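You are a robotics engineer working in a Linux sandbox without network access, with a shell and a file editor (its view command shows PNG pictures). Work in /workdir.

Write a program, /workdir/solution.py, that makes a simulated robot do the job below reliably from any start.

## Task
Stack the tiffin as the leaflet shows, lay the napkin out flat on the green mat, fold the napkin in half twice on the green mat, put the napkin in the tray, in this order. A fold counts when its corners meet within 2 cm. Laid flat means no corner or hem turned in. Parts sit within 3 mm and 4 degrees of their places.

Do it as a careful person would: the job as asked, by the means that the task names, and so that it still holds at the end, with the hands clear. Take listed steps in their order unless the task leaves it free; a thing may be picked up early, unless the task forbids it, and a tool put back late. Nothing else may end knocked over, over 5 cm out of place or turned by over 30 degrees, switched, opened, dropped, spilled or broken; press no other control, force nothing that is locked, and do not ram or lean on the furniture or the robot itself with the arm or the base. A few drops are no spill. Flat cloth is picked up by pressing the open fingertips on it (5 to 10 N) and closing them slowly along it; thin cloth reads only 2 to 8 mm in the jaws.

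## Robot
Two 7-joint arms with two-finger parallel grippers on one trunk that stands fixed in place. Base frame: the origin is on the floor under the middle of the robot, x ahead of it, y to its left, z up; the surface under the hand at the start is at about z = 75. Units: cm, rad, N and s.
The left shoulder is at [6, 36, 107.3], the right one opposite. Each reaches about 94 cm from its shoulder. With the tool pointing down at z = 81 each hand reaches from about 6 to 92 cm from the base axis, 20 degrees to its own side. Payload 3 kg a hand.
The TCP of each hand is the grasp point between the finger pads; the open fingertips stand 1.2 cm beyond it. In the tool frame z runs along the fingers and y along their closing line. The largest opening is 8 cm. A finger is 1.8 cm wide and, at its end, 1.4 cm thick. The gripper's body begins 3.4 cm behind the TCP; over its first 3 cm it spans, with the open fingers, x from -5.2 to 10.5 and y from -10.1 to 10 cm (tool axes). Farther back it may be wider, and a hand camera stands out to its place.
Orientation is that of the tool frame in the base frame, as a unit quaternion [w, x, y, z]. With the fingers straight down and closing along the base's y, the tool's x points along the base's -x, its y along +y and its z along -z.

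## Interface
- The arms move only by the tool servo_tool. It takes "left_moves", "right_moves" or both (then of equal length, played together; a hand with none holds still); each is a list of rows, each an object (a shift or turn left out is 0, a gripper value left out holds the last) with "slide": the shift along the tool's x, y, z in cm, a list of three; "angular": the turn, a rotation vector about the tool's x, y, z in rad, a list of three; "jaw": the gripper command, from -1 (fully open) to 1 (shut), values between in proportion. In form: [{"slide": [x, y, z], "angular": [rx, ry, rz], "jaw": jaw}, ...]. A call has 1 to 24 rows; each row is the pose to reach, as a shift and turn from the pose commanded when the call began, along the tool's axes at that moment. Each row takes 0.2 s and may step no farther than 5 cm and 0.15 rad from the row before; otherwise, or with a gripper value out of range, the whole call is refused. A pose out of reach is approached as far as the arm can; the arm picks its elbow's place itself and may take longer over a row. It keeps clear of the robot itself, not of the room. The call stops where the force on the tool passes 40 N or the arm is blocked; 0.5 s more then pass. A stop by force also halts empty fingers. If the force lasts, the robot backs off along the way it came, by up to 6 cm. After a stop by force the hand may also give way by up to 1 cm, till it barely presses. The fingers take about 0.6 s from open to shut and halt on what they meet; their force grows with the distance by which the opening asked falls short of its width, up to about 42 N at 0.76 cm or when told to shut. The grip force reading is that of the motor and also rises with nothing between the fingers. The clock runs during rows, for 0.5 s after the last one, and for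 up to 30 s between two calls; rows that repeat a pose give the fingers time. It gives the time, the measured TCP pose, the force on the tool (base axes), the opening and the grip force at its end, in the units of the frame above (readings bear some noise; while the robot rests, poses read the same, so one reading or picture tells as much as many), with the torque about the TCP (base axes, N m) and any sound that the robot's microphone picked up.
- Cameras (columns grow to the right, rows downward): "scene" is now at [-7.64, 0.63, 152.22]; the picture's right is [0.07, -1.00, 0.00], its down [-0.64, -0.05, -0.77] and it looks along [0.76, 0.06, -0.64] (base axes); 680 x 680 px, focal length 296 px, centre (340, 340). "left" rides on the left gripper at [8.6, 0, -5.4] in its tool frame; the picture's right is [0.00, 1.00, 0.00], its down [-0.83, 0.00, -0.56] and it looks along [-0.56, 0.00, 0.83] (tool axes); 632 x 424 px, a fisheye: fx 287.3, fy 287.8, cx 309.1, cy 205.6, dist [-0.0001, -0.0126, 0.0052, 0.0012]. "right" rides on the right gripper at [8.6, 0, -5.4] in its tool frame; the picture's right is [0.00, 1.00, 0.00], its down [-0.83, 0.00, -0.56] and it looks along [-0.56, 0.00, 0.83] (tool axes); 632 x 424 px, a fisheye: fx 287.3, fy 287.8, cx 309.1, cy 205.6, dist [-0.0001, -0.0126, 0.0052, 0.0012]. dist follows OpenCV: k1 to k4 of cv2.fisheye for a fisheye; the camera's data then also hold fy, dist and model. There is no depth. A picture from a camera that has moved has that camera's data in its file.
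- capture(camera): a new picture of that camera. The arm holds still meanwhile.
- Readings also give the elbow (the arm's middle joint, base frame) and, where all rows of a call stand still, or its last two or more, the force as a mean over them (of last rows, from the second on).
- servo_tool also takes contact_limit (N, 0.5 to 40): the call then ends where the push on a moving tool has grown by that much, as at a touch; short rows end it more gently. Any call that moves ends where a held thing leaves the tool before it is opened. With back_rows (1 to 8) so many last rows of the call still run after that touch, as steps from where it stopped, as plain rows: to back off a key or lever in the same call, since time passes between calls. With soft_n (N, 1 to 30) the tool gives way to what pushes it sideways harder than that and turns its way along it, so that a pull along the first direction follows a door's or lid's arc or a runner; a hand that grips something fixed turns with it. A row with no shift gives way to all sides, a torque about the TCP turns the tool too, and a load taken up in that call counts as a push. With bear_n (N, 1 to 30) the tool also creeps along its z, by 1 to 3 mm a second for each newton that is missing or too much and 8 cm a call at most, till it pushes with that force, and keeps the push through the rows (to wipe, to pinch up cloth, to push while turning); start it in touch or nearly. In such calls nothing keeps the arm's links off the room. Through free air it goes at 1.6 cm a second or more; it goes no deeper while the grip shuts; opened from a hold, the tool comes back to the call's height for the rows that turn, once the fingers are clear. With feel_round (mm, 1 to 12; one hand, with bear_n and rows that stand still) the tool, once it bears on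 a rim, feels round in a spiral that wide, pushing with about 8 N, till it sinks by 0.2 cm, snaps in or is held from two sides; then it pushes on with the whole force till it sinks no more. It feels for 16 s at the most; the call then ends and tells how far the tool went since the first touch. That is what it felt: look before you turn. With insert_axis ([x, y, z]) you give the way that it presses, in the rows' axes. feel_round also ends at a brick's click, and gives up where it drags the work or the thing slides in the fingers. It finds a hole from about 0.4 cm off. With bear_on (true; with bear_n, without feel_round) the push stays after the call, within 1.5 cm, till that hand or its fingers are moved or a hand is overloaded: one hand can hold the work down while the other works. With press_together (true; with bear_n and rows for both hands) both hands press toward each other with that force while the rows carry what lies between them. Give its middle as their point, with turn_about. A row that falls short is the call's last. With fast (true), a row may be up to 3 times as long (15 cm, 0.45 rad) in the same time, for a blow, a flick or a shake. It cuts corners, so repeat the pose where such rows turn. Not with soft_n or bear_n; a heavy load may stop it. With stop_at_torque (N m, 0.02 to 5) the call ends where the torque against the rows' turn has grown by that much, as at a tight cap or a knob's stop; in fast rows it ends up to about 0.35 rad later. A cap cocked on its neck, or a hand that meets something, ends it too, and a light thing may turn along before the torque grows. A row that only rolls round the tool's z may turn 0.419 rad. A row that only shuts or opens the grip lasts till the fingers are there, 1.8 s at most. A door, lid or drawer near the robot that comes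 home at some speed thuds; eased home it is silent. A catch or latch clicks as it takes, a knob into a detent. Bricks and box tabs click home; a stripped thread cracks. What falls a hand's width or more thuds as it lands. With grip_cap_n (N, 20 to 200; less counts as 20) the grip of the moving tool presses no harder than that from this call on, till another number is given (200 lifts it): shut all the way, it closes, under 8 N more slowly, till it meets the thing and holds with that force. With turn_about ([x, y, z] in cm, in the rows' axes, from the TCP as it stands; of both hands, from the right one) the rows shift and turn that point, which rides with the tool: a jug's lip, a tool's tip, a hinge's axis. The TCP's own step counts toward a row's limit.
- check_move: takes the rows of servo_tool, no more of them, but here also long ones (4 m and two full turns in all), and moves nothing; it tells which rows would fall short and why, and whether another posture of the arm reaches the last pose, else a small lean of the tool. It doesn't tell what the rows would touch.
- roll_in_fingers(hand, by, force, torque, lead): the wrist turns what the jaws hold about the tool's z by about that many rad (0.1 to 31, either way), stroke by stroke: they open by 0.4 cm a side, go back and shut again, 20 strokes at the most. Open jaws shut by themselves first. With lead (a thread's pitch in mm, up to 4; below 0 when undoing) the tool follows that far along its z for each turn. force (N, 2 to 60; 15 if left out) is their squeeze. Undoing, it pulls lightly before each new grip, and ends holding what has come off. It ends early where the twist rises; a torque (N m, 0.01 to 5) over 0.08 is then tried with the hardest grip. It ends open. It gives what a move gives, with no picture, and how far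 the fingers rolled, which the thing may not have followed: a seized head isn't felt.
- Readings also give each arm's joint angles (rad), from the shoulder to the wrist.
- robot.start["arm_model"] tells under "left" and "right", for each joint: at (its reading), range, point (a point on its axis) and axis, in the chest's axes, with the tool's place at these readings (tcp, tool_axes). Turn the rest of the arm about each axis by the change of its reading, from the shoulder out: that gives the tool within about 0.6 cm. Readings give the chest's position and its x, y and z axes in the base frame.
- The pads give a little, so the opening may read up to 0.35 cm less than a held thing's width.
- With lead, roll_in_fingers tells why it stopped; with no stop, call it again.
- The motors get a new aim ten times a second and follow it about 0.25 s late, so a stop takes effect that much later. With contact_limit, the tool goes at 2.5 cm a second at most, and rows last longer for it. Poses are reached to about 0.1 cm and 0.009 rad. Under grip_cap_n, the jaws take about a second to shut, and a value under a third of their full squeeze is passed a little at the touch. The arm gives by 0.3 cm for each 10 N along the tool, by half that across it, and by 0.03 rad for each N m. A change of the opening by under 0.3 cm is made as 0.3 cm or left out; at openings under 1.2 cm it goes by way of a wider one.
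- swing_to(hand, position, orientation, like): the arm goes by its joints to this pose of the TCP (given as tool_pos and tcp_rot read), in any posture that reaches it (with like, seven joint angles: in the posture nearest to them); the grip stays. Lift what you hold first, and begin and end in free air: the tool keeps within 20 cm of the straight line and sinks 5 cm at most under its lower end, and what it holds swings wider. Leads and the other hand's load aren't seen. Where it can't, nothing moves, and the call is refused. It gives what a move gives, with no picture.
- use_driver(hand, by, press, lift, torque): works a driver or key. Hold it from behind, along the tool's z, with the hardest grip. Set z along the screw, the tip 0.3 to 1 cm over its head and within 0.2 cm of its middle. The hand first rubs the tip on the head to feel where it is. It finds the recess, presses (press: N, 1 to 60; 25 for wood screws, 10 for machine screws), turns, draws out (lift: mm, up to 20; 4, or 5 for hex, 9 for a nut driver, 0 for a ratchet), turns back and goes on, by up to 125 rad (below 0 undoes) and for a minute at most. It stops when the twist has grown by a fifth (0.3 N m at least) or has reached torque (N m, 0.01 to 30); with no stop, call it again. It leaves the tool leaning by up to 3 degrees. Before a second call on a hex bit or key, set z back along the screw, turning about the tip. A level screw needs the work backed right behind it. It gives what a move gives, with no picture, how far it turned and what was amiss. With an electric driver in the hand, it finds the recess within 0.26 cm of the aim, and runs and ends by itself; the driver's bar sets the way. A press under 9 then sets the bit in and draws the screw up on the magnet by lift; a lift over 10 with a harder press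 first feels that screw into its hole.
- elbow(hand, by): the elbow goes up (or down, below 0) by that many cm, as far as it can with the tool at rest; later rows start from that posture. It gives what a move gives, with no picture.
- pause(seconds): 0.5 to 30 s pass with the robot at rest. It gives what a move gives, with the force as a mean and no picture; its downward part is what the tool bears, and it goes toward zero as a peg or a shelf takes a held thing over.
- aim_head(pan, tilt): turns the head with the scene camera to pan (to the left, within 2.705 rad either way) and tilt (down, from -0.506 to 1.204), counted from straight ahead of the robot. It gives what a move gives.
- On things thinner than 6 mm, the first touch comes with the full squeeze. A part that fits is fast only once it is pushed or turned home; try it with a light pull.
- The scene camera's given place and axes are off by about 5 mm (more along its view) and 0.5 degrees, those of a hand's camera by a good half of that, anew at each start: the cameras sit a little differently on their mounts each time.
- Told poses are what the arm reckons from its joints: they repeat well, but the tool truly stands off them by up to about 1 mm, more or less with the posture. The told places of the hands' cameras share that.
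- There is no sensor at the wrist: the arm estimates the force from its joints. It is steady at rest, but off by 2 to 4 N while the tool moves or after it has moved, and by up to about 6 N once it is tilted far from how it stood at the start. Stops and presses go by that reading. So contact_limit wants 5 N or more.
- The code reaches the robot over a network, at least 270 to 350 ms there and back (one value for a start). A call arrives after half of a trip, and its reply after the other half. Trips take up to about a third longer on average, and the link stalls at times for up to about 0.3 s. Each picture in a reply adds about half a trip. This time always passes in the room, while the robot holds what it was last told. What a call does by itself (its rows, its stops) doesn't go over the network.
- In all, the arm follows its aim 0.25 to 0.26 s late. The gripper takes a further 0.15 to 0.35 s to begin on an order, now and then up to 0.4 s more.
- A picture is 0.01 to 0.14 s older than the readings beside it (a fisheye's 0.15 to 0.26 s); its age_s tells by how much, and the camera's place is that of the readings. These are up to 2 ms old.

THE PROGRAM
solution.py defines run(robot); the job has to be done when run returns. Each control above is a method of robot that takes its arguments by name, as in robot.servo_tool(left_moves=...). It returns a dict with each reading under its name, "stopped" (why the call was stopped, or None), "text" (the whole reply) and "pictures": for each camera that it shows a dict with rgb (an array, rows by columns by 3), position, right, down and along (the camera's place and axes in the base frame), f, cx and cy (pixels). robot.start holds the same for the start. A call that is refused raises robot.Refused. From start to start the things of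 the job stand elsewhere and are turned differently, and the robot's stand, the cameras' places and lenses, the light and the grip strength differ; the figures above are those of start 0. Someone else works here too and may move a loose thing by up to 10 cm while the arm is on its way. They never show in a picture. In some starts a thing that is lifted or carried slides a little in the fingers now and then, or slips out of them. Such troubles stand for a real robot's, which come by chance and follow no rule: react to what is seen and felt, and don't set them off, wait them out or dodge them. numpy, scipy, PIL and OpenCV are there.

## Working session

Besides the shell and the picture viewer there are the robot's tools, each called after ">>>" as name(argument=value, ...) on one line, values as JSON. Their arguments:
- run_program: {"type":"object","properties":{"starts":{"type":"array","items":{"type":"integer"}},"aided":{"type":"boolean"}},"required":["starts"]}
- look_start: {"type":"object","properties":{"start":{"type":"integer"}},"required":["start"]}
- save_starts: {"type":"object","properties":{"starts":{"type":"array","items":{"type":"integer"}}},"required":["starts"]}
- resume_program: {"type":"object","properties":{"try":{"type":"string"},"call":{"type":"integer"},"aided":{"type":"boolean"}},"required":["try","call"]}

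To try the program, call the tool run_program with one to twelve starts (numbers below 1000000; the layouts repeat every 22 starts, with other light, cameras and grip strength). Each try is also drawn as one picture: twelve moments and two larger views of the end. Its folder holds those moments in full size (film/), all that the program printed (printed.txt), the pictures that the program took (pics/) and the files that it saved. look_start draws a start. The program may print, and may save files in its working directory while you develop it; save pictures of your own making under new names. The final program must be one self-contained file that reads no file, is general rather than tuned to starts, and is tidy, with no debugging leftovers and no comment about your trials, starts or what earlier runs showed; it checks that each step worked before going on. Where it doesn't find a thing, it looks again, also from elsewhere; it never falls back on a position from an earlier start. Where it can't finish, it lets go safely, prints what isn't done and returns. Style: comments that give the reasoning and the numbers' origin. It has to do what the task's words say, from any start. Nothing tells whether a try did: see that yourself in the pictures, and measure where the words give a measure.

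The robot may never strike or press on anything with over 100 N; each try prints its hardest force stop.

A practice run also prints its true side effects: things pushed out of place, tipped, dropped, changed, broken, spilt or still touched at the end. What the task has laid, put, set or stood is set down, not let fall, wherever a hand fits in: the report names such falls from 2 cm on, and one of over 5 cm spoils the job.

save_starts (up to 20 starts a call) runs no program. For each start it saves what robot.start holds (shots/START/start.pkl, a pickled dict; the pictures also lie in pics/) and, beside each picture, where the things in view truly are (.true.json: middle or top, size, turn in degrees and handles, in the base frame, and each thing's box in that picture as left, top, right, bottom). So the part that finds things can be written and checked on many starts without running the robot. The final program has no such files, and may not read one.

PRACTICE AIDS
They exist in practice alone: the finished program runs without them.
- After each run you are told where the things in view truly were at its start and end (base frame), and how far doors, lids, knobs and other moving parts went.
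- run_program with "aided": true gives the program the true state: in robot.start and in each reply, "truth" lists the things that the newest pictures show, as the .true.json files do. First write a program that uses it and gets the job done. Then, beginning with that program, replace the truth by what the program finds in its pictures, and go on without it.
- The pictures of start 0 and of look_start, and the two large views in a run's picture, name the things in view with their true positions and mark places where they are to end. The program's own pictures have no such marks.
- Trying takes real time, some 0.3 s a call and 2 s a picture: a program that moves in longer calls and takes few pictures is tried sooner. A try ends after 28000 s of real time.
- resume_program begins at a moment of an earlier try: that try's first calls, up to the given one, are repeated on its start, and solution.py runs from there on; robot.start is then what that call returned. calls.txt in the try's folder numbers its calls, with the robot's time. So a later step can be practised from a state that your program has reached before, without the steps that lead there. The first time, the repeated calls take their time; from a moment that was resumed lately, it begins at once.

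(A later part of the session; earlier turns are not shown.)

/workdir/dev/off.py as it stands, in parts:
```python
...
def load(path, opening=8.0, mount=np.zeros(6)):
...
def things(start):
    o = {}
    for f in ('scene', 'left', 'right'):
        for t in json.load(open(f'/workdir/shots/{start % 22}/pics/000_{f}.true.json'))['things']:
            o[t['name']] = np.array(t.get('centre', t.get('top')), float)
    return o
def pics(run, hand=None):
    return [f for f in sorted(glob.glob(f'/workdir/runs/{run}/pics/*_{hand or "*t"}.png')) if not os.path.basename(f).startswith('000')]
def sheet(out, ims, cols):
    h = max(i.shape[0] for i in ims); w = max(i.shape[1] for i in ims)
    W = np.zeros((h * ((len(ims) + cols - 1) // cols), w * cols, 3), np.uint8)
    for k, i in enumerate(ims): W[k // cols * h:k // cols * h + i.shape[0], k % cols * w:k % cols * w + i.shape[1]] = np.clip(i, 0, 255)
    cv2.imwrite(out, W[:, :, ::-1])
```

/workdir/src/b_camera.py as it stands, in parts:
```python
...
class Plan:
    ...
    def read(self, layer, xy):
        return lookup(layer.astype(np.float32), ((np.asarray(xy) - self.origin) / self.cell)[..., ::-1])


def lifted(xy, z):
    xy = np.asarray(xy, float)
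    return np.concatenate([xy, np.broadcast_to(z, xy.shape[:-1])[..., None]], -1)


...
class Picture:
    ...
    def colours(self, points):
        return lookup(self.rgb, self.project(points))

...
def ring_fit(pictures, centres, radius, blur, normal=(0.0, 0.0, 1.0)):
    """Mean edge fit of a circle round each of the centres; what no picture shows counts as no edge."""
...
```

```bash
cd /workdir && cat > dev/t3.py <<'EOF'
exec(open('/workdir/dev/off.py').read())
import pickle
C = pickle.load(open('/workdir/dev/cal039.pkl', 'rb'))
S = [0, 1, 3, 5, 6, 7, 10, 12, 16, 21]
V = {s: [load(f, 8, C[s][1]['left']) for f in pics(f'039_start{s}', 'left')] for s in S}
for name, off, rs, zs in (('rice tin', 0, np.arange(4.4, 5.0, .1), np.arange(79.0, 80.1, .2)), ('stew tin', 0, np.arange(4.4, 5.0, .1), np.arange(79.0, 80.1, .2)), ('tiffin lid', 0, np.arange(4.4, 5.1, .1), np.arange(75.0, 76.5, .2)), ('tiffin carrier', -0.65, np.arange(4.6, 5.5, .1), np.arange(75.0, 76.7, .2))):
    M = np.zeros((len(zs), len(rs)))
    for s in S:
        c = things(s)[name][:2] + [off, 0]
        for j, r in enumerate(rs): M[:, j] += ring_fit(V[s], lifted(np.tile(c, (len(zs), 1)), zs), r, 0.5) / len(S)
    print(name, rs); 
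    for z, row in zip(zs, M): print('  %.1f' % z, row)
# side views of the carrier
ims = []
for f, axis in (('021', 0), ('024', 0), ('030', 1), ('028', 1)):
    p = load(f'/workdir/runs/003_start0/pics/{f}_left.png', 8, C[0][1]['left'])
    Z, U = np.meshgrid(np.arange(91, 74, -1 / 28), np.arange(-8, 8, 1 / 28), indexing='ij')
    P = np.stack([58 + 0 * U, 27 + U, Z], -1) if axis == 0 else np.stack([58 + U, 27 - 5.1 + 0 * U, Z], -1)
    im = np.ascontiguousarray(p.colours(P))
    for k in range(0, 17): im[k * 28, :6] = 255, 0, 0; im[:6, min(k * 28, im.shape[1] - 1)] = 255, 0, 0
    ims.append(im)
sheet('/workdir/v/a.png', ims, 4)
EOF
python3 dev/t3.py
```

```text
rice tin [4.4 4.5 4.6 4.7 4.8 4.9]
  79.0 [0.27 0.3  0.31 0.3  0.27 0.23]
  79.2 [0.24 0.3  0.37 0.39 0.36 0.29]
  79.4 [0.23 0.32 0.4  0.45 0.42 0.34]
  79.6 [0.23 0.32 0.39 0.42 0.4  0.34]
  79.8 [0.24 0.29 0.32 0.31 0.3  0.28]
  80.0 [0.23 0.24 0.23 0.2  0.17 0.18]
stew tin [4.4 4.5 4.6 4.7 4.8 4.9]
  79.0 [0.28 0.3  0.35 0.39 0.39 0.36]
  79.2 [0.35 0.41 0.46 0.49 0.45 0.36]
  79.4 [0.42 0.52 0.55 0.52 0.43 0.3 ]
  79.6 [0.44 0.55 0.55 0.47 0.36 0.24]
  79.8 [0.4  0.46 0.46 0.4  0.3  0.22]
  80.0 [0.31 0.33 0.34 0.31 0.26 0.21]
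tiffin lid [4.4 4.5 4.6 4.7 4.8 4.9 5. ]
  75.0 [0.27 0.26 0.23 0.2  0.18 0.17 0.17]
  75.2 [0.31 0.32 0.31 0.28 0.25 0.22 0.21]
  75.4 [0.31 0.37 0.39 0.38 0.34 0.29 0.25]
  75.6 [0.27 0.37 0.44 0.46 0.44 0.38 0.31]
  75.8 [0.22 0.32 0.42 0.48 0.49 0.44 0.35]
  76.0 [0.2  0.27 0.35 0.42 0.44 0.42 0.36]
  76.2 [0.21 0.24 0.27 0.31 0.33 0.33 0.31]
  76.4 [0.21 0.21 0.21 0.21 0.22 0.24 0.25]
tiffin carrier [4.6 4.7 4.8 4.9 5.  5.1 5.2 5.3 5.4 5.5]
  75.0 [0.42 0.39 0.34 0.32 0.3  0.28 0.26 0.21 0.15 0.09]
  75.2 [0.44 0.38 0.33 0.3  0.28 0.26 0.24 0.19 0.13 0.08]
  75.4 [0.44 0.36 0.31 0.29 0.26 0.24 0.21 0.15 0.09 0.06]
  75.6 [0.41 0.36 0.32 0.28 0.24 0.22 0.19 0.13 0.07 0.05]
  75.8 [0.39 0.37 0.32 0.25 0.21 0.2  0.17 0.11 0.06 0.04]
  76.0 [0.36 0.34 0.29 0.23 0.21 0.19 0.15 0.1  0.06 0.04]
  76.2 [0.32 0.29 0.24 0.21 0.2  0.18 0.13 0.09 0.06 0.04]
  76.4 [0.29 0.25 0.2  0.19 0.18 0.16 0.13 0.1  0.07 0.05]
  76.6 [0.26 0.21 0.17 0.17 0.16 0.14 0.12 0.09 0.07 0.05]
```

View /workdir/v/a.png

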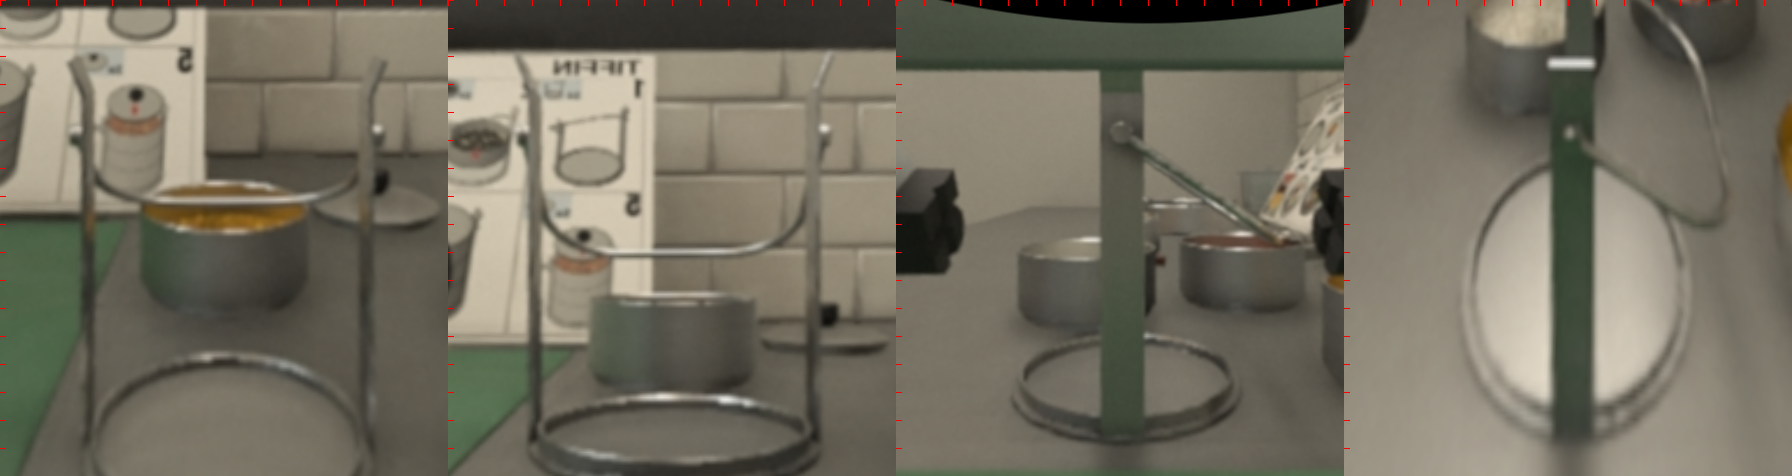

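```bash
cd /workdir && ls && ls src dev && cat src/a_core.py
```

```text
dev
pics
runs
shots
solution.py
src
start0
v
dev:
aid.py
base.py
cal039.pkl
cam.py
crop.py
dbg.py
e1.py
e2.py
e3.py
e4.py
e5.py
e6.py
e7.py
e8.py
e9.py
ids.py
last.sh
mk.sh
mont.py
off.py
ov.py
prim.py
t1.py
t2.py
t3.py
x1.py
x2.py

src:
a_core.py
b_camera.py
"""Stack the tiffin, lay the napkin flat on the mat, fold it twice and put it in the tray.

Units are cm, rad and N, in the base frame. A hand's pose is [x, y, z, yaw, tx, ty]: the TCP, the turn
about the vertical (0: closing along y, camera towards the robot) and the lean of the fingers towards
(tx, ty). Yaw is not wrapped, so that a turn always goes the way that the wrist can follow.
"""
import itertools
import math

import cv2
import numpy as np
from scipy import ndimage, optimize
from scipy.spatial.transform import Rotation

PI = math.pi
HANDS = ('left', 'right')
OTHER = {'left': 'right', 'right': 'left'}
SIDE = {'left': 1.0, 'right': -1.0}
SHOULDER = {'left': np.array([6.0, 36.0, 107.3]), 'right': np.array([6.0, -36.0, 107.3])}
TABLE = 75.0    # given with the task
MAT = 75.2      # the mat is 2 mm thick
TIP = 1.35      # the TCP stands this high over a surface when the fingertips touch it


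class GiveUp(Exception):
    """A step cannot be finished."""


# ---------------------------------------------------------------- geometry

def unit(v):
    v = np.asarray(v, float)
    return v / (np.linalg.norm(v) + 1e-12)


def heading(angle):
    return np.array([math.cos(angle), math.sin(angle)])


def bearing(v):
    return math.atan2(v[1], v[0])


def across(v):
    """v turned a quarter to the left."""
    return np.array([-v[1], v[0]])


def dist(a, b):
    return float(np.linalg.norm(np.asarray(a, float) - b))


def nearest_turn(angle, to, period=2 * PI):
    return to + (angle - to + period / 2) % period - period / 2


def pose(xy, z, yaw=0.0, lean=(0.0, 0.0)):
    return np.array([xy[0], xy[1], z, yaw, lean[0], lean[1]], float)


def shifted(p, xy=(0.0, 0.0), z=None):
    """The pose moved sideways by xy and, if given, to the height z."""
    return pose(p[:2] + xy, p[2] if z is None else z, p[3], p[4:])


def tool_axes(p):
    turn = Rotation.from_rotvec([p[5], -p[4], 0.0]) * Rotation.from_rotvec([0.0, 0.0, p[3]])
    return turn.as_matrix() * [-1.0, 1.0, -1.0]


def pose_from(position, quaternion, yaw_near):
    axes = Rotation.from_quat([*quaternion[1:], quaternion[0]]).as_matrix()
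    lean = unit(axes[:2, 2]) * math.acos(np.clip(-axes[2, 2], -1, 1))
    upright = Rotation.from_rotvec([-lean[1], lean[0], 0.0]).as_matrix() @ axes
    return pose(position, position[2], nearest_turn(bearing(-upright[:2, 0]), yaw_near), lean)


# ---------------------------------------------------------------- motion

class Arms:
    """Moves the hands through poses in the base frame."""

    def __init__(self, robot):
        self.robot = robot
        self.at = {hand: np.zeros(6) for hand in HANDS}
        self.note(robot.start)

    def note(self, reply):
        self.reply = reply
        for hand in HANDS:
            self.at[hand] = pose_from(reply[hand + '_tool_pos'], reply[hand + '_tcp_rot'], self.at[hand][3])
        return reply

    def width(self, hand):
        return self.reply[hand + '_gripper_width']

    def holds(self, hand):
        """Shut on nothing the jaws read 0; cloth or a tin's wall keeps them 1.5 mm or more apart."""
        return self.width(hand) > 0.05

    def play(self, rows, **options):
        """Plays {hand: [(pose, opening or None), ...]}. False if a call was stopped."""
        base = dict(self.at)
        for first in range(0, len(next(iter(rows.values()))), 24):
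            moves = {}
            for hand, path in rows.items():
                axes = tool_axes(base[hand])
                moves[hand + '_moves'] = part = []
                for p, opening in path[first:first + 24]:
                    part.append({'slide': (axes.T @ (p[:3] - base[hand][:3])).tolist(),
                                 'angular': Rotation.from_matrix(axes.T @ tool_axes(p)).as_rotvec().tolist()})
                    if opening is not None:
                        part[-1]['jaw'] = float(np.clip(1 - opening / 4, -1, 1))
                base[hand] = self.at[hand] = p
            if self.note(self.robot.servo_tool(**moves, **options))['stopped']:
                return False
        return True

    def move(self, ways, step=4.5, opening=None, **options):
        """Takes the hands through {hand: [pose, ...]}, in rows of up to `step` cm.

        The hands pass their n-th poses together. The last row is drawn out, so that the arm has
        settled when the call ends and its reading can stand for the commanded pose.
        """
        hands = list(ways)
        legs = max(len(way) for way in ways.values())
        points = [np.array([self.at[hand] for hand in hands])]
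        for leg in range(legs):
            start, end = points[-1], np.array([ways[hand][min(leg, len(ways[hand]) - 1)] for hand in hands])
            shift = np.linalg.norm((end - start)[:, :3], axis=1).max()
            turn = (np.abs(end - start)[:, 3] + np.linalg.norm((end - start)[:, 4:], axis=1)).max()
            count = max(1, math.ceil(shift / step - 1e-6), math.ceil(turn / 0.14))
            points += [start + (end - start) * k / count for k in range(1, count + 1)]
        last = points[-1] - points[-2]
        if np.abs(last[:, :3]).max() > 1.0 or np.abs(last[:, 3:]).max() > 0.04:
            points[-1:] = [points[-1] - last * rest for rest in (0.4, 0.1, 0.0)]
        return self.play({hand: [(p[i], opening) for p in points[1:]] for i, hand in enumerate(hands)}, **options)

    def go(self, hand, *way, **options):
        return self.move({hand: way}, **options)

    def rise(self, hands, z, **options):
        return self.move({hand: [shifted(self.at[hand], z=max(z, self.at[hand][2]))] for hand in hands}, **options)

    def touch(self, hands, z):
        """Lowers the hands to z at most, 1.5 cm a second, till they meet something. True if they did."""
        return not self.move({hand: [shifted(self.at[hand], z=z)] for hand in hands}, step=0.3, contact_limit=5)

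    def jaws(self, hands, *openings, **options):
        return self.play({hand: [(self.at[hand], opening) for opening in openings] for hand in hands}, **options)
```

```bash
cd /workdir && cat src/b_camera.py
```

```text
# ---------------------------------------------------------------- cameras

CAMERA = np.array([8.6, 0.0, -5.4])     # a hand's camera in its tool frame
CAMERA_TILT = math.atan2(0.56, 0.83)    # it looks this far across the fingers


def stretch(hand, p):
    """Distance from shoulder to wrist, which is 71.9 for a straight arm.

    By the arm model the wrist lies 21 cm behind the TCP and 8.8 cm off the tool's axis.
    """
    fingers = tool_axes(p)[:, 2]
    d = p[:3] - 21.0 * fingers - SHOULDER[hand]
    along = d @ fingers
    return math.hypot(along, math.sqrt(max(d @ d - along ** 2, 0.0)) - 8.8)


def azimuth(hand, xy):
    return bearing(np.asarray(xy)[:2] - SHOULDER[hand][:2])


def view_pose(hand, target, height, turn=0.0, back=0.0):
    """A pose with the camera `height` over the table and `back` short of the target, or as near as it gets.

    The fingers hide what lies over 15 degrees ahead of the camera's axis, so it aims 10 degrees beyond.
    """
    yaw = azimuth(hand, target) + turn
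    for back in np.arange(back, 45.0):
        p = pose((0, 0), 0, yaw, heading(yaw) * (math.atan2(back, height) + 0.17 - CAMERA_TILT))
        p[:3] = np.r_[target[:2] - back * heading(yaw), TABLE + height] - tool_axes(p) @ CAMERA
        if stretch(hand, p) < 69.5:
            break
    return p


class Plan:
    """A grid over a part of the table: rows run along x, columns along y."""

    def __init__(self, centre, half, cell):
        self.cell = cell
        self.origin = np.asarray(centre, float)[:2] - half
        x, y = (np.arange(0, 2 * h + cell, cell) for h in np.broadcast_to(half, 2))
        self.xy = self.origin + np.stack(np.meshgrid(x, y, indexing='ij'), -1)

    def at(self, z):
        return lifted(self.xy, z)

    def outline(self, mask):
        """The border of the largest patch in a mask, anticlockwise, and its area."""
        borders = cv2.findContours(mask.astype(np.uint8), cv2.RETR_EXTERNAL, cv2.CHAIN_APPROX_NONE)[0]
        if not borders:
            return np.zeros((0, 2)), 0.0
        border = max(borders, key=cv2.contourArea)
        return self.origin + border[:, 0, ::-1] * self.cell, cv2.contourArea(border) * self.cell ** 2

    def read(self, layer, xy):
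        return lookup(layer.astype(np.float32), ((np.asarray(xy) - self.origin) / self.cell)[..., ::-1])


def lifted(xy, z):
    xy = np.asarray(xy, float)
    return np.concatenate([xy, np.broadcast_to(z, xy.shape[:-1])[..., None]], -1)


def lookup(image, uv):
    """The image between its pixels; 0 outside it."""
    flat = np.asarray(uv, np.float32).reshape(-1, 2)
    # OpenCV takes maps of under 32768 rows only.
    rows = np.vstack([flat, np.zeros((-len(flat) % 256, 2), np.float32)]).reshape(-1, 256, 2)
    values = cv2.remap(image, rows, None, cv2.INTER_LINEAR).reshape(-1, *image.shape[2:])
    return values[:len(flat)].reshape(np.shape(uv)[:-1] + image.shape[2:])


def box_points(x, y, z, count=(3, 3, 3)):
    return np.array(list(itertools.product(*(np.linspace(*span, n) for span, n in zip((x, y, z), count)))))


def finger_boxes(opening):
    """Points of the two fingertips and of the knuckles behind them, in the tool frame."""
    y = opening / 2
    return [box_points(*box) * [1, side, 1] for side in (1, -1)
            for box in (((-1, 1), (y, y + 1.6), (-1.2, 1.3)), ((-1.3, 1.3), (y, y + 3.6), (-3.4, -0.9)))]


class Picture:
    """A picture from a hand's camera; `mount` is that camera's shift and turn from its told place."""

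    def __init__(self, data, hand_pose, opening, mount):
        self.data, self.hand_pose = data, hand_pose
        self.rgb = np.asarray(data['rgb'], np.float32)
        self.tensors = {}
        self.set_mount(mount)
        # Usable: inside the lens's circle, and neither behind the fingers nor behind the gripper's body.
        free = np.zeros(self.rgb.shape[:2], np.uint8)
        cv2.circle(free, (int(data['cx']), int(data['cy'])), int(1.05 * data['f']), 1, -1)
        body = [box_points((-3, 3), (y, y + 2), (-7, -3.4)) for y in range(-10, 10, 2)]
        for part in finger_boxes(opening) + body:
            pixels = self.project(hand_pose[:3] + part @ tool_axes(hand_pose).T)
            cv2.fillConvexPoly(free, cv2.convexHull(pixels.astype(np.int32)), 0)
        self.free = cv2.erode(free, np.ones((13, 13), np.uint8), borderValue=1).astype(np.float32)

    def set_mount(self, mount):
        told = np.array([self.data[k] for k in ('right', 'down', 'along')], float).T
        self.position = self.data['position'] + told @ mount[:3]
        self.axes = told @ Rotation.from_rotvec(mount[3:]).as_matrix()

    def project(self, points):
        local = (points - self.position) @ self.axes
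        radius = np.hypot(local[..., 0], local[..., 1]) + 1e-9
        angle = np.arctan2(radius, local[..., 2])
        bent = angle * (1 + sum(k * angle ** (2 * i + 2) for i, k in enumerate(self.data['dist'])))
        return (local[..., :2] * (bent / radius)[..., None] * [self.data['f'], self.data['fy']]
                + [self.data['cx'], self.data['cy']])

    def on_level(self, uv, z):
        """Where the rays through these pixels meet the height z."""
        flat = (uv - [self.data['cx'], self.data['cy']]) / [self.data['f'], self.data['fy']]
        bent = angle = np.linalg.norm(flat, axis=-1, keepdims=True) + 1e-9
        for _ in range(5):
            angle = bent / (1 + sum(k * angle ** (2 * i + 2) for i, k in enumerate(self.data['dist'])))
        rays = np.concatenate([flat * np.sin(angle) / bent, np.cos(angle)], -1) @ self.axes.T
        return self.position[:2] + rays[..., :2] * (z - self.position[2]) / rays[..., 2:]

    def colours(self, points):
        return lookup(self.rgb, self.project(points))

    def sees(self, points):
        return lookup(self.free, self.project(points)) > 0.99

    def edge_fit(self, points, ahead, blur):
        """How well the picture's edges run along a curve (-1 to 1 at each point), and where it is seen.

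        `ahead` are points a little farther along the curve. Strong edges count little more than faint
        ones, for steel shows against the steel table as anything from black to pure glare.
        """
        if blur not in self.tensors:
            smooth = cv2.GaussianBlur(self.rgb, (0, 0), 0.8)
            gx, gy = (cv2.Sobel(smooth, cv2.CV_32F, *order) / 8 for order in ((1, 0), (0, 1)))
            tensor = np.dstack([(gx * gx).mean(-1), (gx * gy).mean(-1), (gy * gy).mean(-1)])
            trace = tensor[..., 0] + tensor[..., 2]
            level = cv2.GaussianBlur(trace, (0, 0), 3.0 + blur) + trace + 4.0    # 4: the grain, squared
            self.tensors[blur] = cv2.GaussianBlur(tensor / level[..., None], (0, 0), blur)
        uv = self.project(points)
        way = self.project(ahead) - uv
        tx, ty = np.moveaxis(way / (np.linalg.norm(way, axis=-1, keepdims=True) + 1e-9), -1, 0)
        xx, xy, yy = np.moveaxis(lookup(self.tensors[blur], uv), -1, 0)
        return (xx - yy) * (ty * ty - tx * tx) - 4 * xy * tx * ty, lookup(self.free, uv) > 0.99


def greenness(rgb):
    return (rgb[..., 1] - np.maximum(rgb[..., 0], rgb[..., 2])) / (rgb[..., 1] + 10)


def rough_mat(picture):
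    """The mat as (x, y, turn, length, width), or None."""
    plan = Plan((65, 0), (35, 70), 0.4)
    green = (greenness(picture.colours(plan.at(MAT))) > 0.1) & picture.sees(plan.at(MAT))
    border, area = plan.outline(ndimage.binary_opening(green, iterations=2))
    if area < 600:      # it has to take a napkin of 750 square cm
        return None
    centre, turn, size = bounding_box(border)
    return np.r_[centre, turn, size]


def bounding_box(points):
    """Centre, turn (within 45 degrees of the base's axes) and size of the smallest box round the points."""
    turn = nearest_turn(math.radians(cv2.minAreaRect(points.astype(np.float32))[2]), 0, PI / 2)
    axes = np.array([heading(turn), across(heading(turn))])
    low, high = (points @ axes.T).min(0), (points @ axes.T).max(0)
    return (low + high) / 2 @ axes, turn, high - low


def mat_edge_pixels(picture, mat):
    """For each of the mat's four sides, the pixels where its green gives way to the table."""
    found = []
    steps = np.linspace(-1.2, 1.2, 49)
    for side in range(4):
        out = heading(mat[2] + side * PI / 2)
        spots = mat[:2] + out * mat[3 + side % 2] / 2 \
            + np.linspace(-0.46, 0.46, 40)[:, None] * across(out) * mat[4 - side % 2]
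        lines = lifted(spots[:, None] + steps[:, None] * out, MAT)
        pixels = []
        for spot, rgb, seen in zip(spots, picture.colours(lines), picture.sees(lines).all(1)):
            green = rgb[:, 1] - (rgb[:, 0] + rgb[:, 2]) / 2     # near 0 on any grey, be it glare or shadow
            edge = np.argmax(green < green[:6].mean() / 2)
            if seen and greenness(rgb[:6]).min() > 0.08 and 6 <= edge <= 42 and green[edge - 6] > green[edge + 6] + 8:
                share = (green[edge - 6:edge + 7] - green[edge + 6]) / (green[edge - 6] - green[edge + 6])
                offset = steps[edge - 6] + 0.05 * (np.clip(share, 0, 1).sum() - 0.5)
                pixels.append(picture.project(lifted(spot + out * offset, MAT)))
        found.append(np.reshape(pixels, (-1, 2)))
    return found


def calibrate(views, mat):
    """Fits the mat and the two cameras' mounts to the mat's edges in {hand: [picture, ...]}.

    Returns the mat, {hand: mount} and the share of the edge points that fit within 1.5 mm.
    """
    mount_error = np.repeat([0.3, 0.006], 3)    # given with the task

    def set_mounts(values):
        mounts = dict(zip(HANDS, values[5:].reshape(2, 6) * mount_error))
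        for hand in views:
            for picture in views[hand]:
                picture.set_mount(mounts[hand])
        return mounts

    def misfit(values):
        set_mounts(values)
        errors = [(picture.on_level(pixels, MAT) - values[:2]) @ heading(values[2] + side * PI / 2)
                  - values[3 + side % 2] / 2 for picture, sides in edges for side, pixels in enumerate(sides)]
        return np.concatenate(errors + [0.08 * values[5:]])

    values = np.r_[mat, np.zeros(12)]
    for scale in (0.3, 0.08, 0.05):
        edges = [(picture, mat_edge_pixels(picture, values[:5])) for hand in views for picture in views[hand]]
        values = optimize.least_squares(misfit, values, loss='soft_l1', f_scale=scale).x
    errors = misfit(values)[:-12]
    return values[:5], set_mounts(values), np.sum(np.abs(errors) < 0.15) / max(len(errors), 300)


def ring_fit(pictures, centres, radius, blur, normal=(0.0, 0.0, 1.0)):
    """Mean edge fit of a circle round each of the centres; what no picture shows counts as no edge."""
    u = unit(np.cross([0.0, 1.0, 0.0], normal))
    v = np.cross(unit(normal), u)
    angles = np.linspace(0, 2 * PI, 48, endpoint=False)[:, None]
    ring, ahead = (np.asarray(centres)[..., None, :] + radius * (np.cos(a) * u + np.sin(a) * v)
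                   for a in (angles, angles + 0.02))
    fits, seen = np.array([picture.edge_fit(ring, ahead, blur) for picture in pictures]).swapaxes(0, 1)
    return (fits * seen).sum((0, -1)) / np.maximum(seen.sum((0, -1)), 0.7 * len(angles) * math.sqrt(len(pictures)))
```

```bash
cd /workdir && cat dev/prim.py && cat dev/dbg.py dev/off.py dev/mk.sh dev/x2.py
```

```text
def held_at(anchor, out, opening, z, yaw):
    return pose(np.asarray(anchor) + np.asarray(out) * opening / 2, z, yaw)

def gather(a, spots, span=6.0, f=8, hover=86, rate=0.35):
    """spots {hand: (anchor, out, yaw)}"""
    hands = list(spots)
    a.move({h: [held_at(an, o, span, max(hover, a.at[h][2] - 6), y), held_at(an, o, span, MAT + TIP + 1.0, y)] for h, (an, o, y) in spots.items()}, opening=span)
    a.touch(hands, MAT + TIP - 0.6)
    a.jaws(hands, span, span, span, bear_n=f)
    for _ in range(4):
        ws = list(np.arange(max(a.width(h) for h in hands) - rate, 1.3, -rate))[:20] + [0] * 3
        ok = a.play({h: [(held_at(an, o, w, a.at[h][2], y), w) for w in ws] for h, (an, o, y) in spots.items()}, bear_n=f)
        say(a, 'gather', hands)
        if ok:
            break

def spread(a, outs, span=6.0, f=5, rate=0.5, z=MAT, back=0.0):
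    hands = list(outs)
    a.touch(hands, z + TIP - 0.6)
    a.jaws(hands, None, None, bear_n=f)
    ws = list(np.arange(1.5, span + 0.01, rate))
    a.play({h: [(shifted(a.at[h], np.asarray(o) * (w / 2 - back * w / span)), w) for w in ws] for h, o in outs.items()}, bear_n=f)
    say(a, 'spread', hands)
    a.move({h: [shifted(a.at[h], z=a.at[h][2] + 2.5)] for h in hands}, step=1.0)

def taut(a, most=30):
    u = unit((a.at['left'] - a.at['right'])[:2]); more = (most - dist(a.at['left'][:3], a.at['right'][:3])) / 2
    a.move({h: [shifted(a.at[h], u * more * SIDE[h])] for h in HANDS}, step=0.5, contact_limit=6)
    s = dist(a.at['left'][:3], a.at['right'][:3]); log('taut', s)
    return s

def both(a, pts, y, span, **kw):
    return a.move({h: [pose((p[0], y + SIDE[h] * span / 2), p[1], a.at[h][3], (p[2] if len(p) > 2 else 0, 0)) for p in pts] for h in HANDS}, **kw)

def overhead(a, tag, y=2.5):
    a.rise(HANDS, 88)
    a.move({'left': [pose((48, 42), 104, 0.6)], 'right': [pose((67, y), 100, 0, (-0.37, 0))]}, opening=8)
    return nap(a, 'right', tag)

def pull_back(a, outs, more, span=8.0, f=5, z=MAT):
    hands = list(outs)
    a.touch(hands, z + TIP - 0.6)
    a.jaws(hands, None, None, *np.arange(1.5, span + 0.01, 0.65), span, bear_n=f)
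    say(a, 'opened', hands)
    if more:
        a.move({h: [shifted(a.at[h], -np.asarray(o) * more)] for h, o in outs.items()}, step=0.7, bear_n=f)
        say(a, 'pulled', hands)
    a.move({h: [shifted(a.at[h], z=a.at[h][2] + 2.5)] for h in hands}, step=1.0)

def drag(a, h, xy, by, yaw, f=5, z=MAT, hover=84):
    a.go(h, pose(xy, max(hover, a.at[h][2] - 8), yaw), pose(xy, z + TIP + 1.2, yaw), opening=0)
    a.touch([h], z + TIP - 0.6)
    a.go(h, a.at[h], shifted(a.at[h], np.asarray(by, float)), step=1.0, bear_n=f); say(a, 'dragged', [h])
    a.go(h, shifted(a.at[h], z=a.at[h][2] + 3), step=1.5)

def scoop(a, spots, span=5.0, gap=0.9, f=7, hover=86, rate=0.45):
    """spots {hand: (edge point, out, yaw)}"""
    hands = list(spots); w = span + gap
    P = {h: pose(np.asarray(e) + np.asarray(o) * (gap - w / 2), MAT + TIP + 0.9, y) for h, (e, o, y) in spots.items()}
    a.move({h: [shifted(p, z=max(hover, a.at[h][2] - 6)), p] for h, p in P.items()}, opening=w)
    a.touch(hands, MAT + TIP - 0.6)
    for k in range(4):
        ws = [w] * (2 if k == 0 else 0) + list(np.arange(max(a.width(h) for h in hands) - rate, 1.3, -rate)) + [0] * 3
        ok = a.jaws(hands, *ws, bear_n=f)
        say(a, 'scoop', hands)
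        if ok:
            break

def pull_back(a, outs, total, span=8.0, f=5, z=MAT, rate=0.65):
    """the inner pad ends `total` behind the TCP's place"""
    hands = list(outs)
    a.touch(hands, z + TIP - 0.6)
    ws = np.r_[np.arange(1.5, span, rate), span, span, span]
    k = np.linspace(0, 1, len(ws) + 1)[1:]
    a.play({h: [(a.at[h], None)] * 2 + [(shifted(a.at[h], -np.asarray(o) * (total - span / 2) * t), w) for t, w in zip(k, ws)] for h, o in outs.items()}, bear_n=f)
    say(a, 'pulled', hands)
    a.move({h: [shifted(a.at[h], z=a.at[h][2] + 2.5)] for h in hands}, step=1.0)

def scoop(a, spots, span=5.0, gap=0.9, f=7, hover=86, rate=0.3, z=MAT):
    """spots {hand: (edge point, out, yaw)}; the inner pad stays"""
    hands = list(spots); w = span + gap
    at = lambda h, w, z: pose(np.asarray(spots[h][0]) + np.asarray(spots[h][1]) * (w / 2 - span), z, spots[h][2])
    a.move({h: [at(h, w, max(hover, a.at[h][2] - 6)), at(h, w, z + TIP + 1.2)] for h in hands}, opening=w)
    a.touch(hands, z + TIP - 0.6)
    for k in range(4):
        ws = [w] * (2 if k == 0 else 0) + list(np.arange(max(a.width(h) for h in hands) - rate, 1.3, -rate)) + [0] * 3
        ok = a.play({h: [(at(h, v, a.at[h][2]), v) for v in ws] for h in hands}, bear_n=f)
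        say(a, 'scoop', hands)
        if ok:
            break

def by_tip(xy, z, fwd, w, pitch, yaw):
    """pose that puts the trailing pad's lower edge at xy, z"""
    fwd = np.asarray(fwd, float)
    return pose(np.asarray(xy) + fwd * (w / 2 * math.cos(pitch) - 1.2 * math.sin(pitch)), z + w / 2 * math.sin(pitch) + 1.2 * math.cos(pitch), yaw, fwd * pitch)

def sweep(a, ends, fwd, z, run, pitch=0.3, w=6.0):
    """ends {hand: xy of the trailing pad now}"""
    fwd = np.asarray(fwd, float)
    a.play({h: [(by_tip(xy, z, fwd, v, pitch, a.at[h][3]), v) for v in (1.5, 3, 4.5, w, w, w)] for h, xy in ends.items()})
    nap(a, list(ends)[-1], 'opened')
    a.move({h: [by_tip(xy + fwd * run, z, fwd, w, pitch, a.at[h][3]), by_tip(xy + fwd * (run + 0.5), z + 3, fwd, w, pitch, a.at[h][3])] for h, xy in ends.items()}, step=1.0)
    nap(a, list(ends)[-1], 'swept')

def turn(a, ends, fwd, z, top, pitch=0.3):
    fwd = np.asarray(fwd, float)
    ways = {}
    for h, xy in ends.items():
        p0 = a.at[h]; Y = p0[3]
        ways[h] = [by_tip(p0[:2] + (xy - p0[:2]) * t, zz, fwd, 0, pitch * k, Y) for t, zz, k in ((0.03, MAT + 2, 0), (0.25, MAT + top, 0.2), (0.65, MAT + top, 0.8), (0.92, z + 1.5, 1), (1, z, 1))]
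    a.move(ways, step=1.5)

def sweep(a, ends, fwd, z, run, pitch=0.35, w=4.5):
    """z: the top of the cloth"""
    fwd = np.asarray(fwd, float); hands = list(ends)
    a.play({h: [(by_tip(xy, z + 1.2 - 0.05 * k, fwd, v, pitch, a.at[h][3]), v) for k, v in enumerate((1.5, 2.5, 3.5, w, w, w))] for h, xy in ends.items()})
    nap(a, hands[-1], 'opened')
    a.move({h: [by_tip(xy + fwd * run, z + 0.9, fwd, w, pitch, a.at[h][3])] for h, xy in ends.items()}, step=0.8)
    nap(a, hands[-1], 'swept')
    a.touch(hands, a.at[hands[0]][2] - 1.3)
    a.jaws(hands, None, None, None, bear_n=6)
    a.move({h: [shifted(a.at[h], -fwd * 0.3, a.at[h][2] + 2), shifted(a.at[h], -fwd * 3, a.at[h][2] + 6)] for h in hands}, step=2)
    nap(a, hands[-1], 'patted')

def scoop(a, spots, span=6.2, gap=0.9, f=8, hover=86, rate=0.3, z=MAT):
    """spots {hand: (edge point, out, yaw)}; the inner pad stays"""
    hands = list(spots); w = span + gap
    at = lambda h, w, z: pose(np.asarray(spots[h][0]) + np.asarray(spots[h][1]) * (w / 2 - span), z, spots[h][2])
    a.move({h: [at(h, w, max(hover, a.at[h][2] - 6)), at(h, w, z + TIP + 1.2)] for h in hands}, opening=w)
    a.touch(hands, z + TIP - 0.6)
    a.jaws(hands, None, None, None, bear_n=f)
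    for k in range(4):
        ws = list(np.arange(max(a.width(h) for h in hands) - rate, 1.3, -rate))[:21] + [0] * 3
        ok = a.play({h: [(at(h, v, a.at[h][2]), v) for v in ws] for h in hands}, bear_n=f)
        say(a, 'scoop', hands)
        if ok:
            break

SL = np.zeros(2)
def by_tip(xy, z, fwd, w, pitch, yaw):
    fwd = np.asarray(fwd, float)
    p = pose(xy, z + 0.9 * np.linalg.norm(SL), yaw, fwd * pitch + SL)
    R = tool_axes(p); yv = R[:, 1] * np.sign(R[:2, 1] @ fwd)
    p[:3] += yv * w / 2 - R[:, 2] * 1.2
    return p

def pinch(a, spots, span=7.0, f=8, hover=86, rate=0.4, z=MAT):
    """spots {hand: (xy, yaw)}"""
    hands = list(spots)
    a.move({h: [pose(xy, max(hover, a.at[h][2] - 6), y), pose(xy, z + TIP + 1.5, y)] for h, (xy, y) in spots.items()}, opening=span)
    a.touch(hands, z + TIP - 0.6)
    a.jaws(hands, None, None, None, bear_n=f)
    for k in range(4):
        ws = list(np.arange(max(a.width(h) for h in hands) - rate, 1.3, -rate))[:21] + [0] * 3
        ok = a.play({h: [(shifted(a.at[h], (0.03 * (i % 2), 0)), v) for i, v in enumerate(ws)] for h in hands}, bear_n=f)
        say(a, 'pinch', hands)
        if ok:
            break

def iron(a, h, pin, fwd, yaw, z=MAT, w=8.0, f=5, lean=(0, 0), rate=0.65, hover=82):
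    """the trailing pad's face stays at `pin`; the other finger opens along fwd"""
    fwd = np.asarray(fwd, float); lean = np.asarray(lean, float)
    at = lambda v, zz: pose(np.asarray(pin) + fwd * v / 2 - lean * 1.2, zz, yaw, lean)
    a.go(h, at(0, max(hover, a.at[h][2] - 6)), at(0, z + TIP + 1.5), opening=0)
    a.touch([h], z + TIP - 0.6)
    a.jaws([h], None, None, bear_n=f)
    zz = a.at[h][2]
    a.play({h: [(at(v, zz), v) for v in list(np.arange(1.3, w, rate)) + [w, w, w]]}, bear_n=f)
    say(a, 'ironed', [h])
    nap(a, h, 'ironed')
    a.go(h, shifted(a.at[h], z=zz + 4.5), step=1.5)


# ======== dev only
np.set_printoptions(suppress=True, linewidth=200)
def log(*a):
    with open('log.txt', 'a') as f:
        print(*[np.round(x, 2) if isinstance(x, (np.ndarray, float)) else x for x in a], file=f)

_note = Arms.note
def note(self, r):
    extra = [l for l in r['text'].split('\n') if not l.startswith(('left_', 'right_', 'time_s', 'chest', 'head', 'taken', 'left joints', 'right joints', 'truth', 'stops so far'))]
    if extra and r.get('stopped') is not None and 'changed by as much' not in r['stopped'] or (extra and not r.get('stopped') and hasattr(self, 'reply')):
        log('   !!', r.get('time_s'), str(extra)[:300])
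    return _note(self, r)
Arms.note = note

def truth(r, name, key='centre'):
    for t in r.get('truth', []):
        if t['name'] == name and key in t:
            return t

def nap(a, cam, tag=''):
    r = a.robot.capture(camera=cam)
    t = truth(r, 'napkin')
    if t:
        c = np.array(t['own_corners'])
        log('   NAP', tag, t['own_corners'], 'open', t['lies_open'], 'top', t['top_z'], 'sides', np.round(np.linalg.norm(c - np.roll(c, -1, 0), axis=1), 1))
        return c
    log('   NAP', tag, 'not seen')

def say(a, tag, hands=HANDS):
    r = a.reply
    for h in hands:
        log(tag, h, 't', r['time_s'], a.at[h], 'F', r[h + '_wrist_force'], 'w', r[h + '_gripper_width'], 'q7', r[h + '_joint angles'][6], (r['stopped'] or '')[:20])
"""offline helpers: load the program's parts and saved pictures"""
import glob, json, sys, os
_src = ''.join(open(f).read() for f in sorted(glob.glob('/workdir/src/*.py')))
exec(compile(_src, 'src', 'exec'))
np.set_printoptions(suppress=True, linewidth=200, precision=2)
def load(path, opening=8.0, mount=np.zeros(6)):
    path = path.replace('.png', '')
    d = json.load(open(path + '.json'))
    for k in ('position', 'right', 'down', 'along', 'dist'): d[k] = np.array(d[k], float)
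    d['rgb'] = cv2.imread(path + '.png')[:, :, ::-1].copy()
    C = np.array([d['right'], d['down'], d['along']]).T
    c, s = math.cos(CAMERA_TILT), math.sin(CAMERA_TILT)
    L = np.array([[0, 1, 0], [-c, 0, -s], [-s, 0, c]]).T
    R = C @ L.T
    q = Rotation.from_matrix(R).as_quat()
    p = pose_from(d['position'] - R @ CAMERA, [q[3], *q[:3]], 0)
    P = Picture(d, p, opening, mount); P.path = path
    return P
def things(start):
    o = {}
    for f in ('scene', 'left', 'right'):
        for t in json.load(open(f'/workdir/shots/{start % 22}/pics/000_{f}.true.json'))['things']:
            o[t['name']] = np.array(t.get('centre', t.get('top')), float)
    return o
def pics(run, hand=None):
    return [f for f in sorted(glob.glob(f'/workdir/runs/{run}/pics/*_{hand or "*t"}.png')) if not os.path.basename(f).startswith('000')]
def sheet(out, ims, cols):
    h = max(i.shape[0] for i in ims); w = max(i.shape[1] for i in ims)
    W = np.zeros((h * ((len(ims) + cols - 1) // cols), w * cols, 3), np.uint8)
    for k, i in enumerate(ims): W[k // cols * h:k // cols * h + i.shape[0], k % cols * w:k % cols * w + i.shape[1]] = np.clip(i, 0, 255)
    cv2.imwrite(out, W[:, :, ::-1])
#!/bin/bash
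cd /workdir; cat src/a_core.py dev/dbg.py dev/prim.py dev/${1:-x1}.py > solution.py

def run(robot):
    a = Arms(robot)
    mat = np.array(truth(robot.start, 'green mat', 'top')['top'][:2])
    cap = lambda h: robot.capture(camera=h)
    a.move({'left': [view_pose('left', np.array([64, 8.0]), 38, 0, 14)], 'right': [pose((38, -55), 104)]}, opening=8); cap('left'); say(a, 'v')
    a.go('left', view_pose('left', mat, 30, -0.9, 9)); cap('left'); say(a, 'v', ['left'])
    a.go('left', view_pose('left', mat, 30, 1.1, 9)); cap('left'); say(a, 'v', ['left'])
    a.go('left', view_pose('left', mat + (0, 33), 32, 1.2, 8)); cap('left'); say(a, 'v', ['left'])
    a.go('left', view_pose('left', mat + (-8.5, 24.5), 28, 0, 0)); cap('left'); say(a, 'v', ['left'])
    a.move({'left': [pose((38, 58), 104)], 'right': [view_pose('right', mat, 32, 0.9, 9)]}); cap('right'); say(a, 'v')
    a.go('right', view_pose('right', mat, 36, -0.3, 6)); cap('right'); say(a, 'v', ['right'])
    a.go('right', view_pose('right', mat + (3, -33), 32, -1.2, 8)); cap('right'); say(a, 'v', ['right'])
    a.go('right', view_pose('right', mat + (17, -36), 24, 0, 8)); cap('right'); say(a, 'v', ['right'])
```

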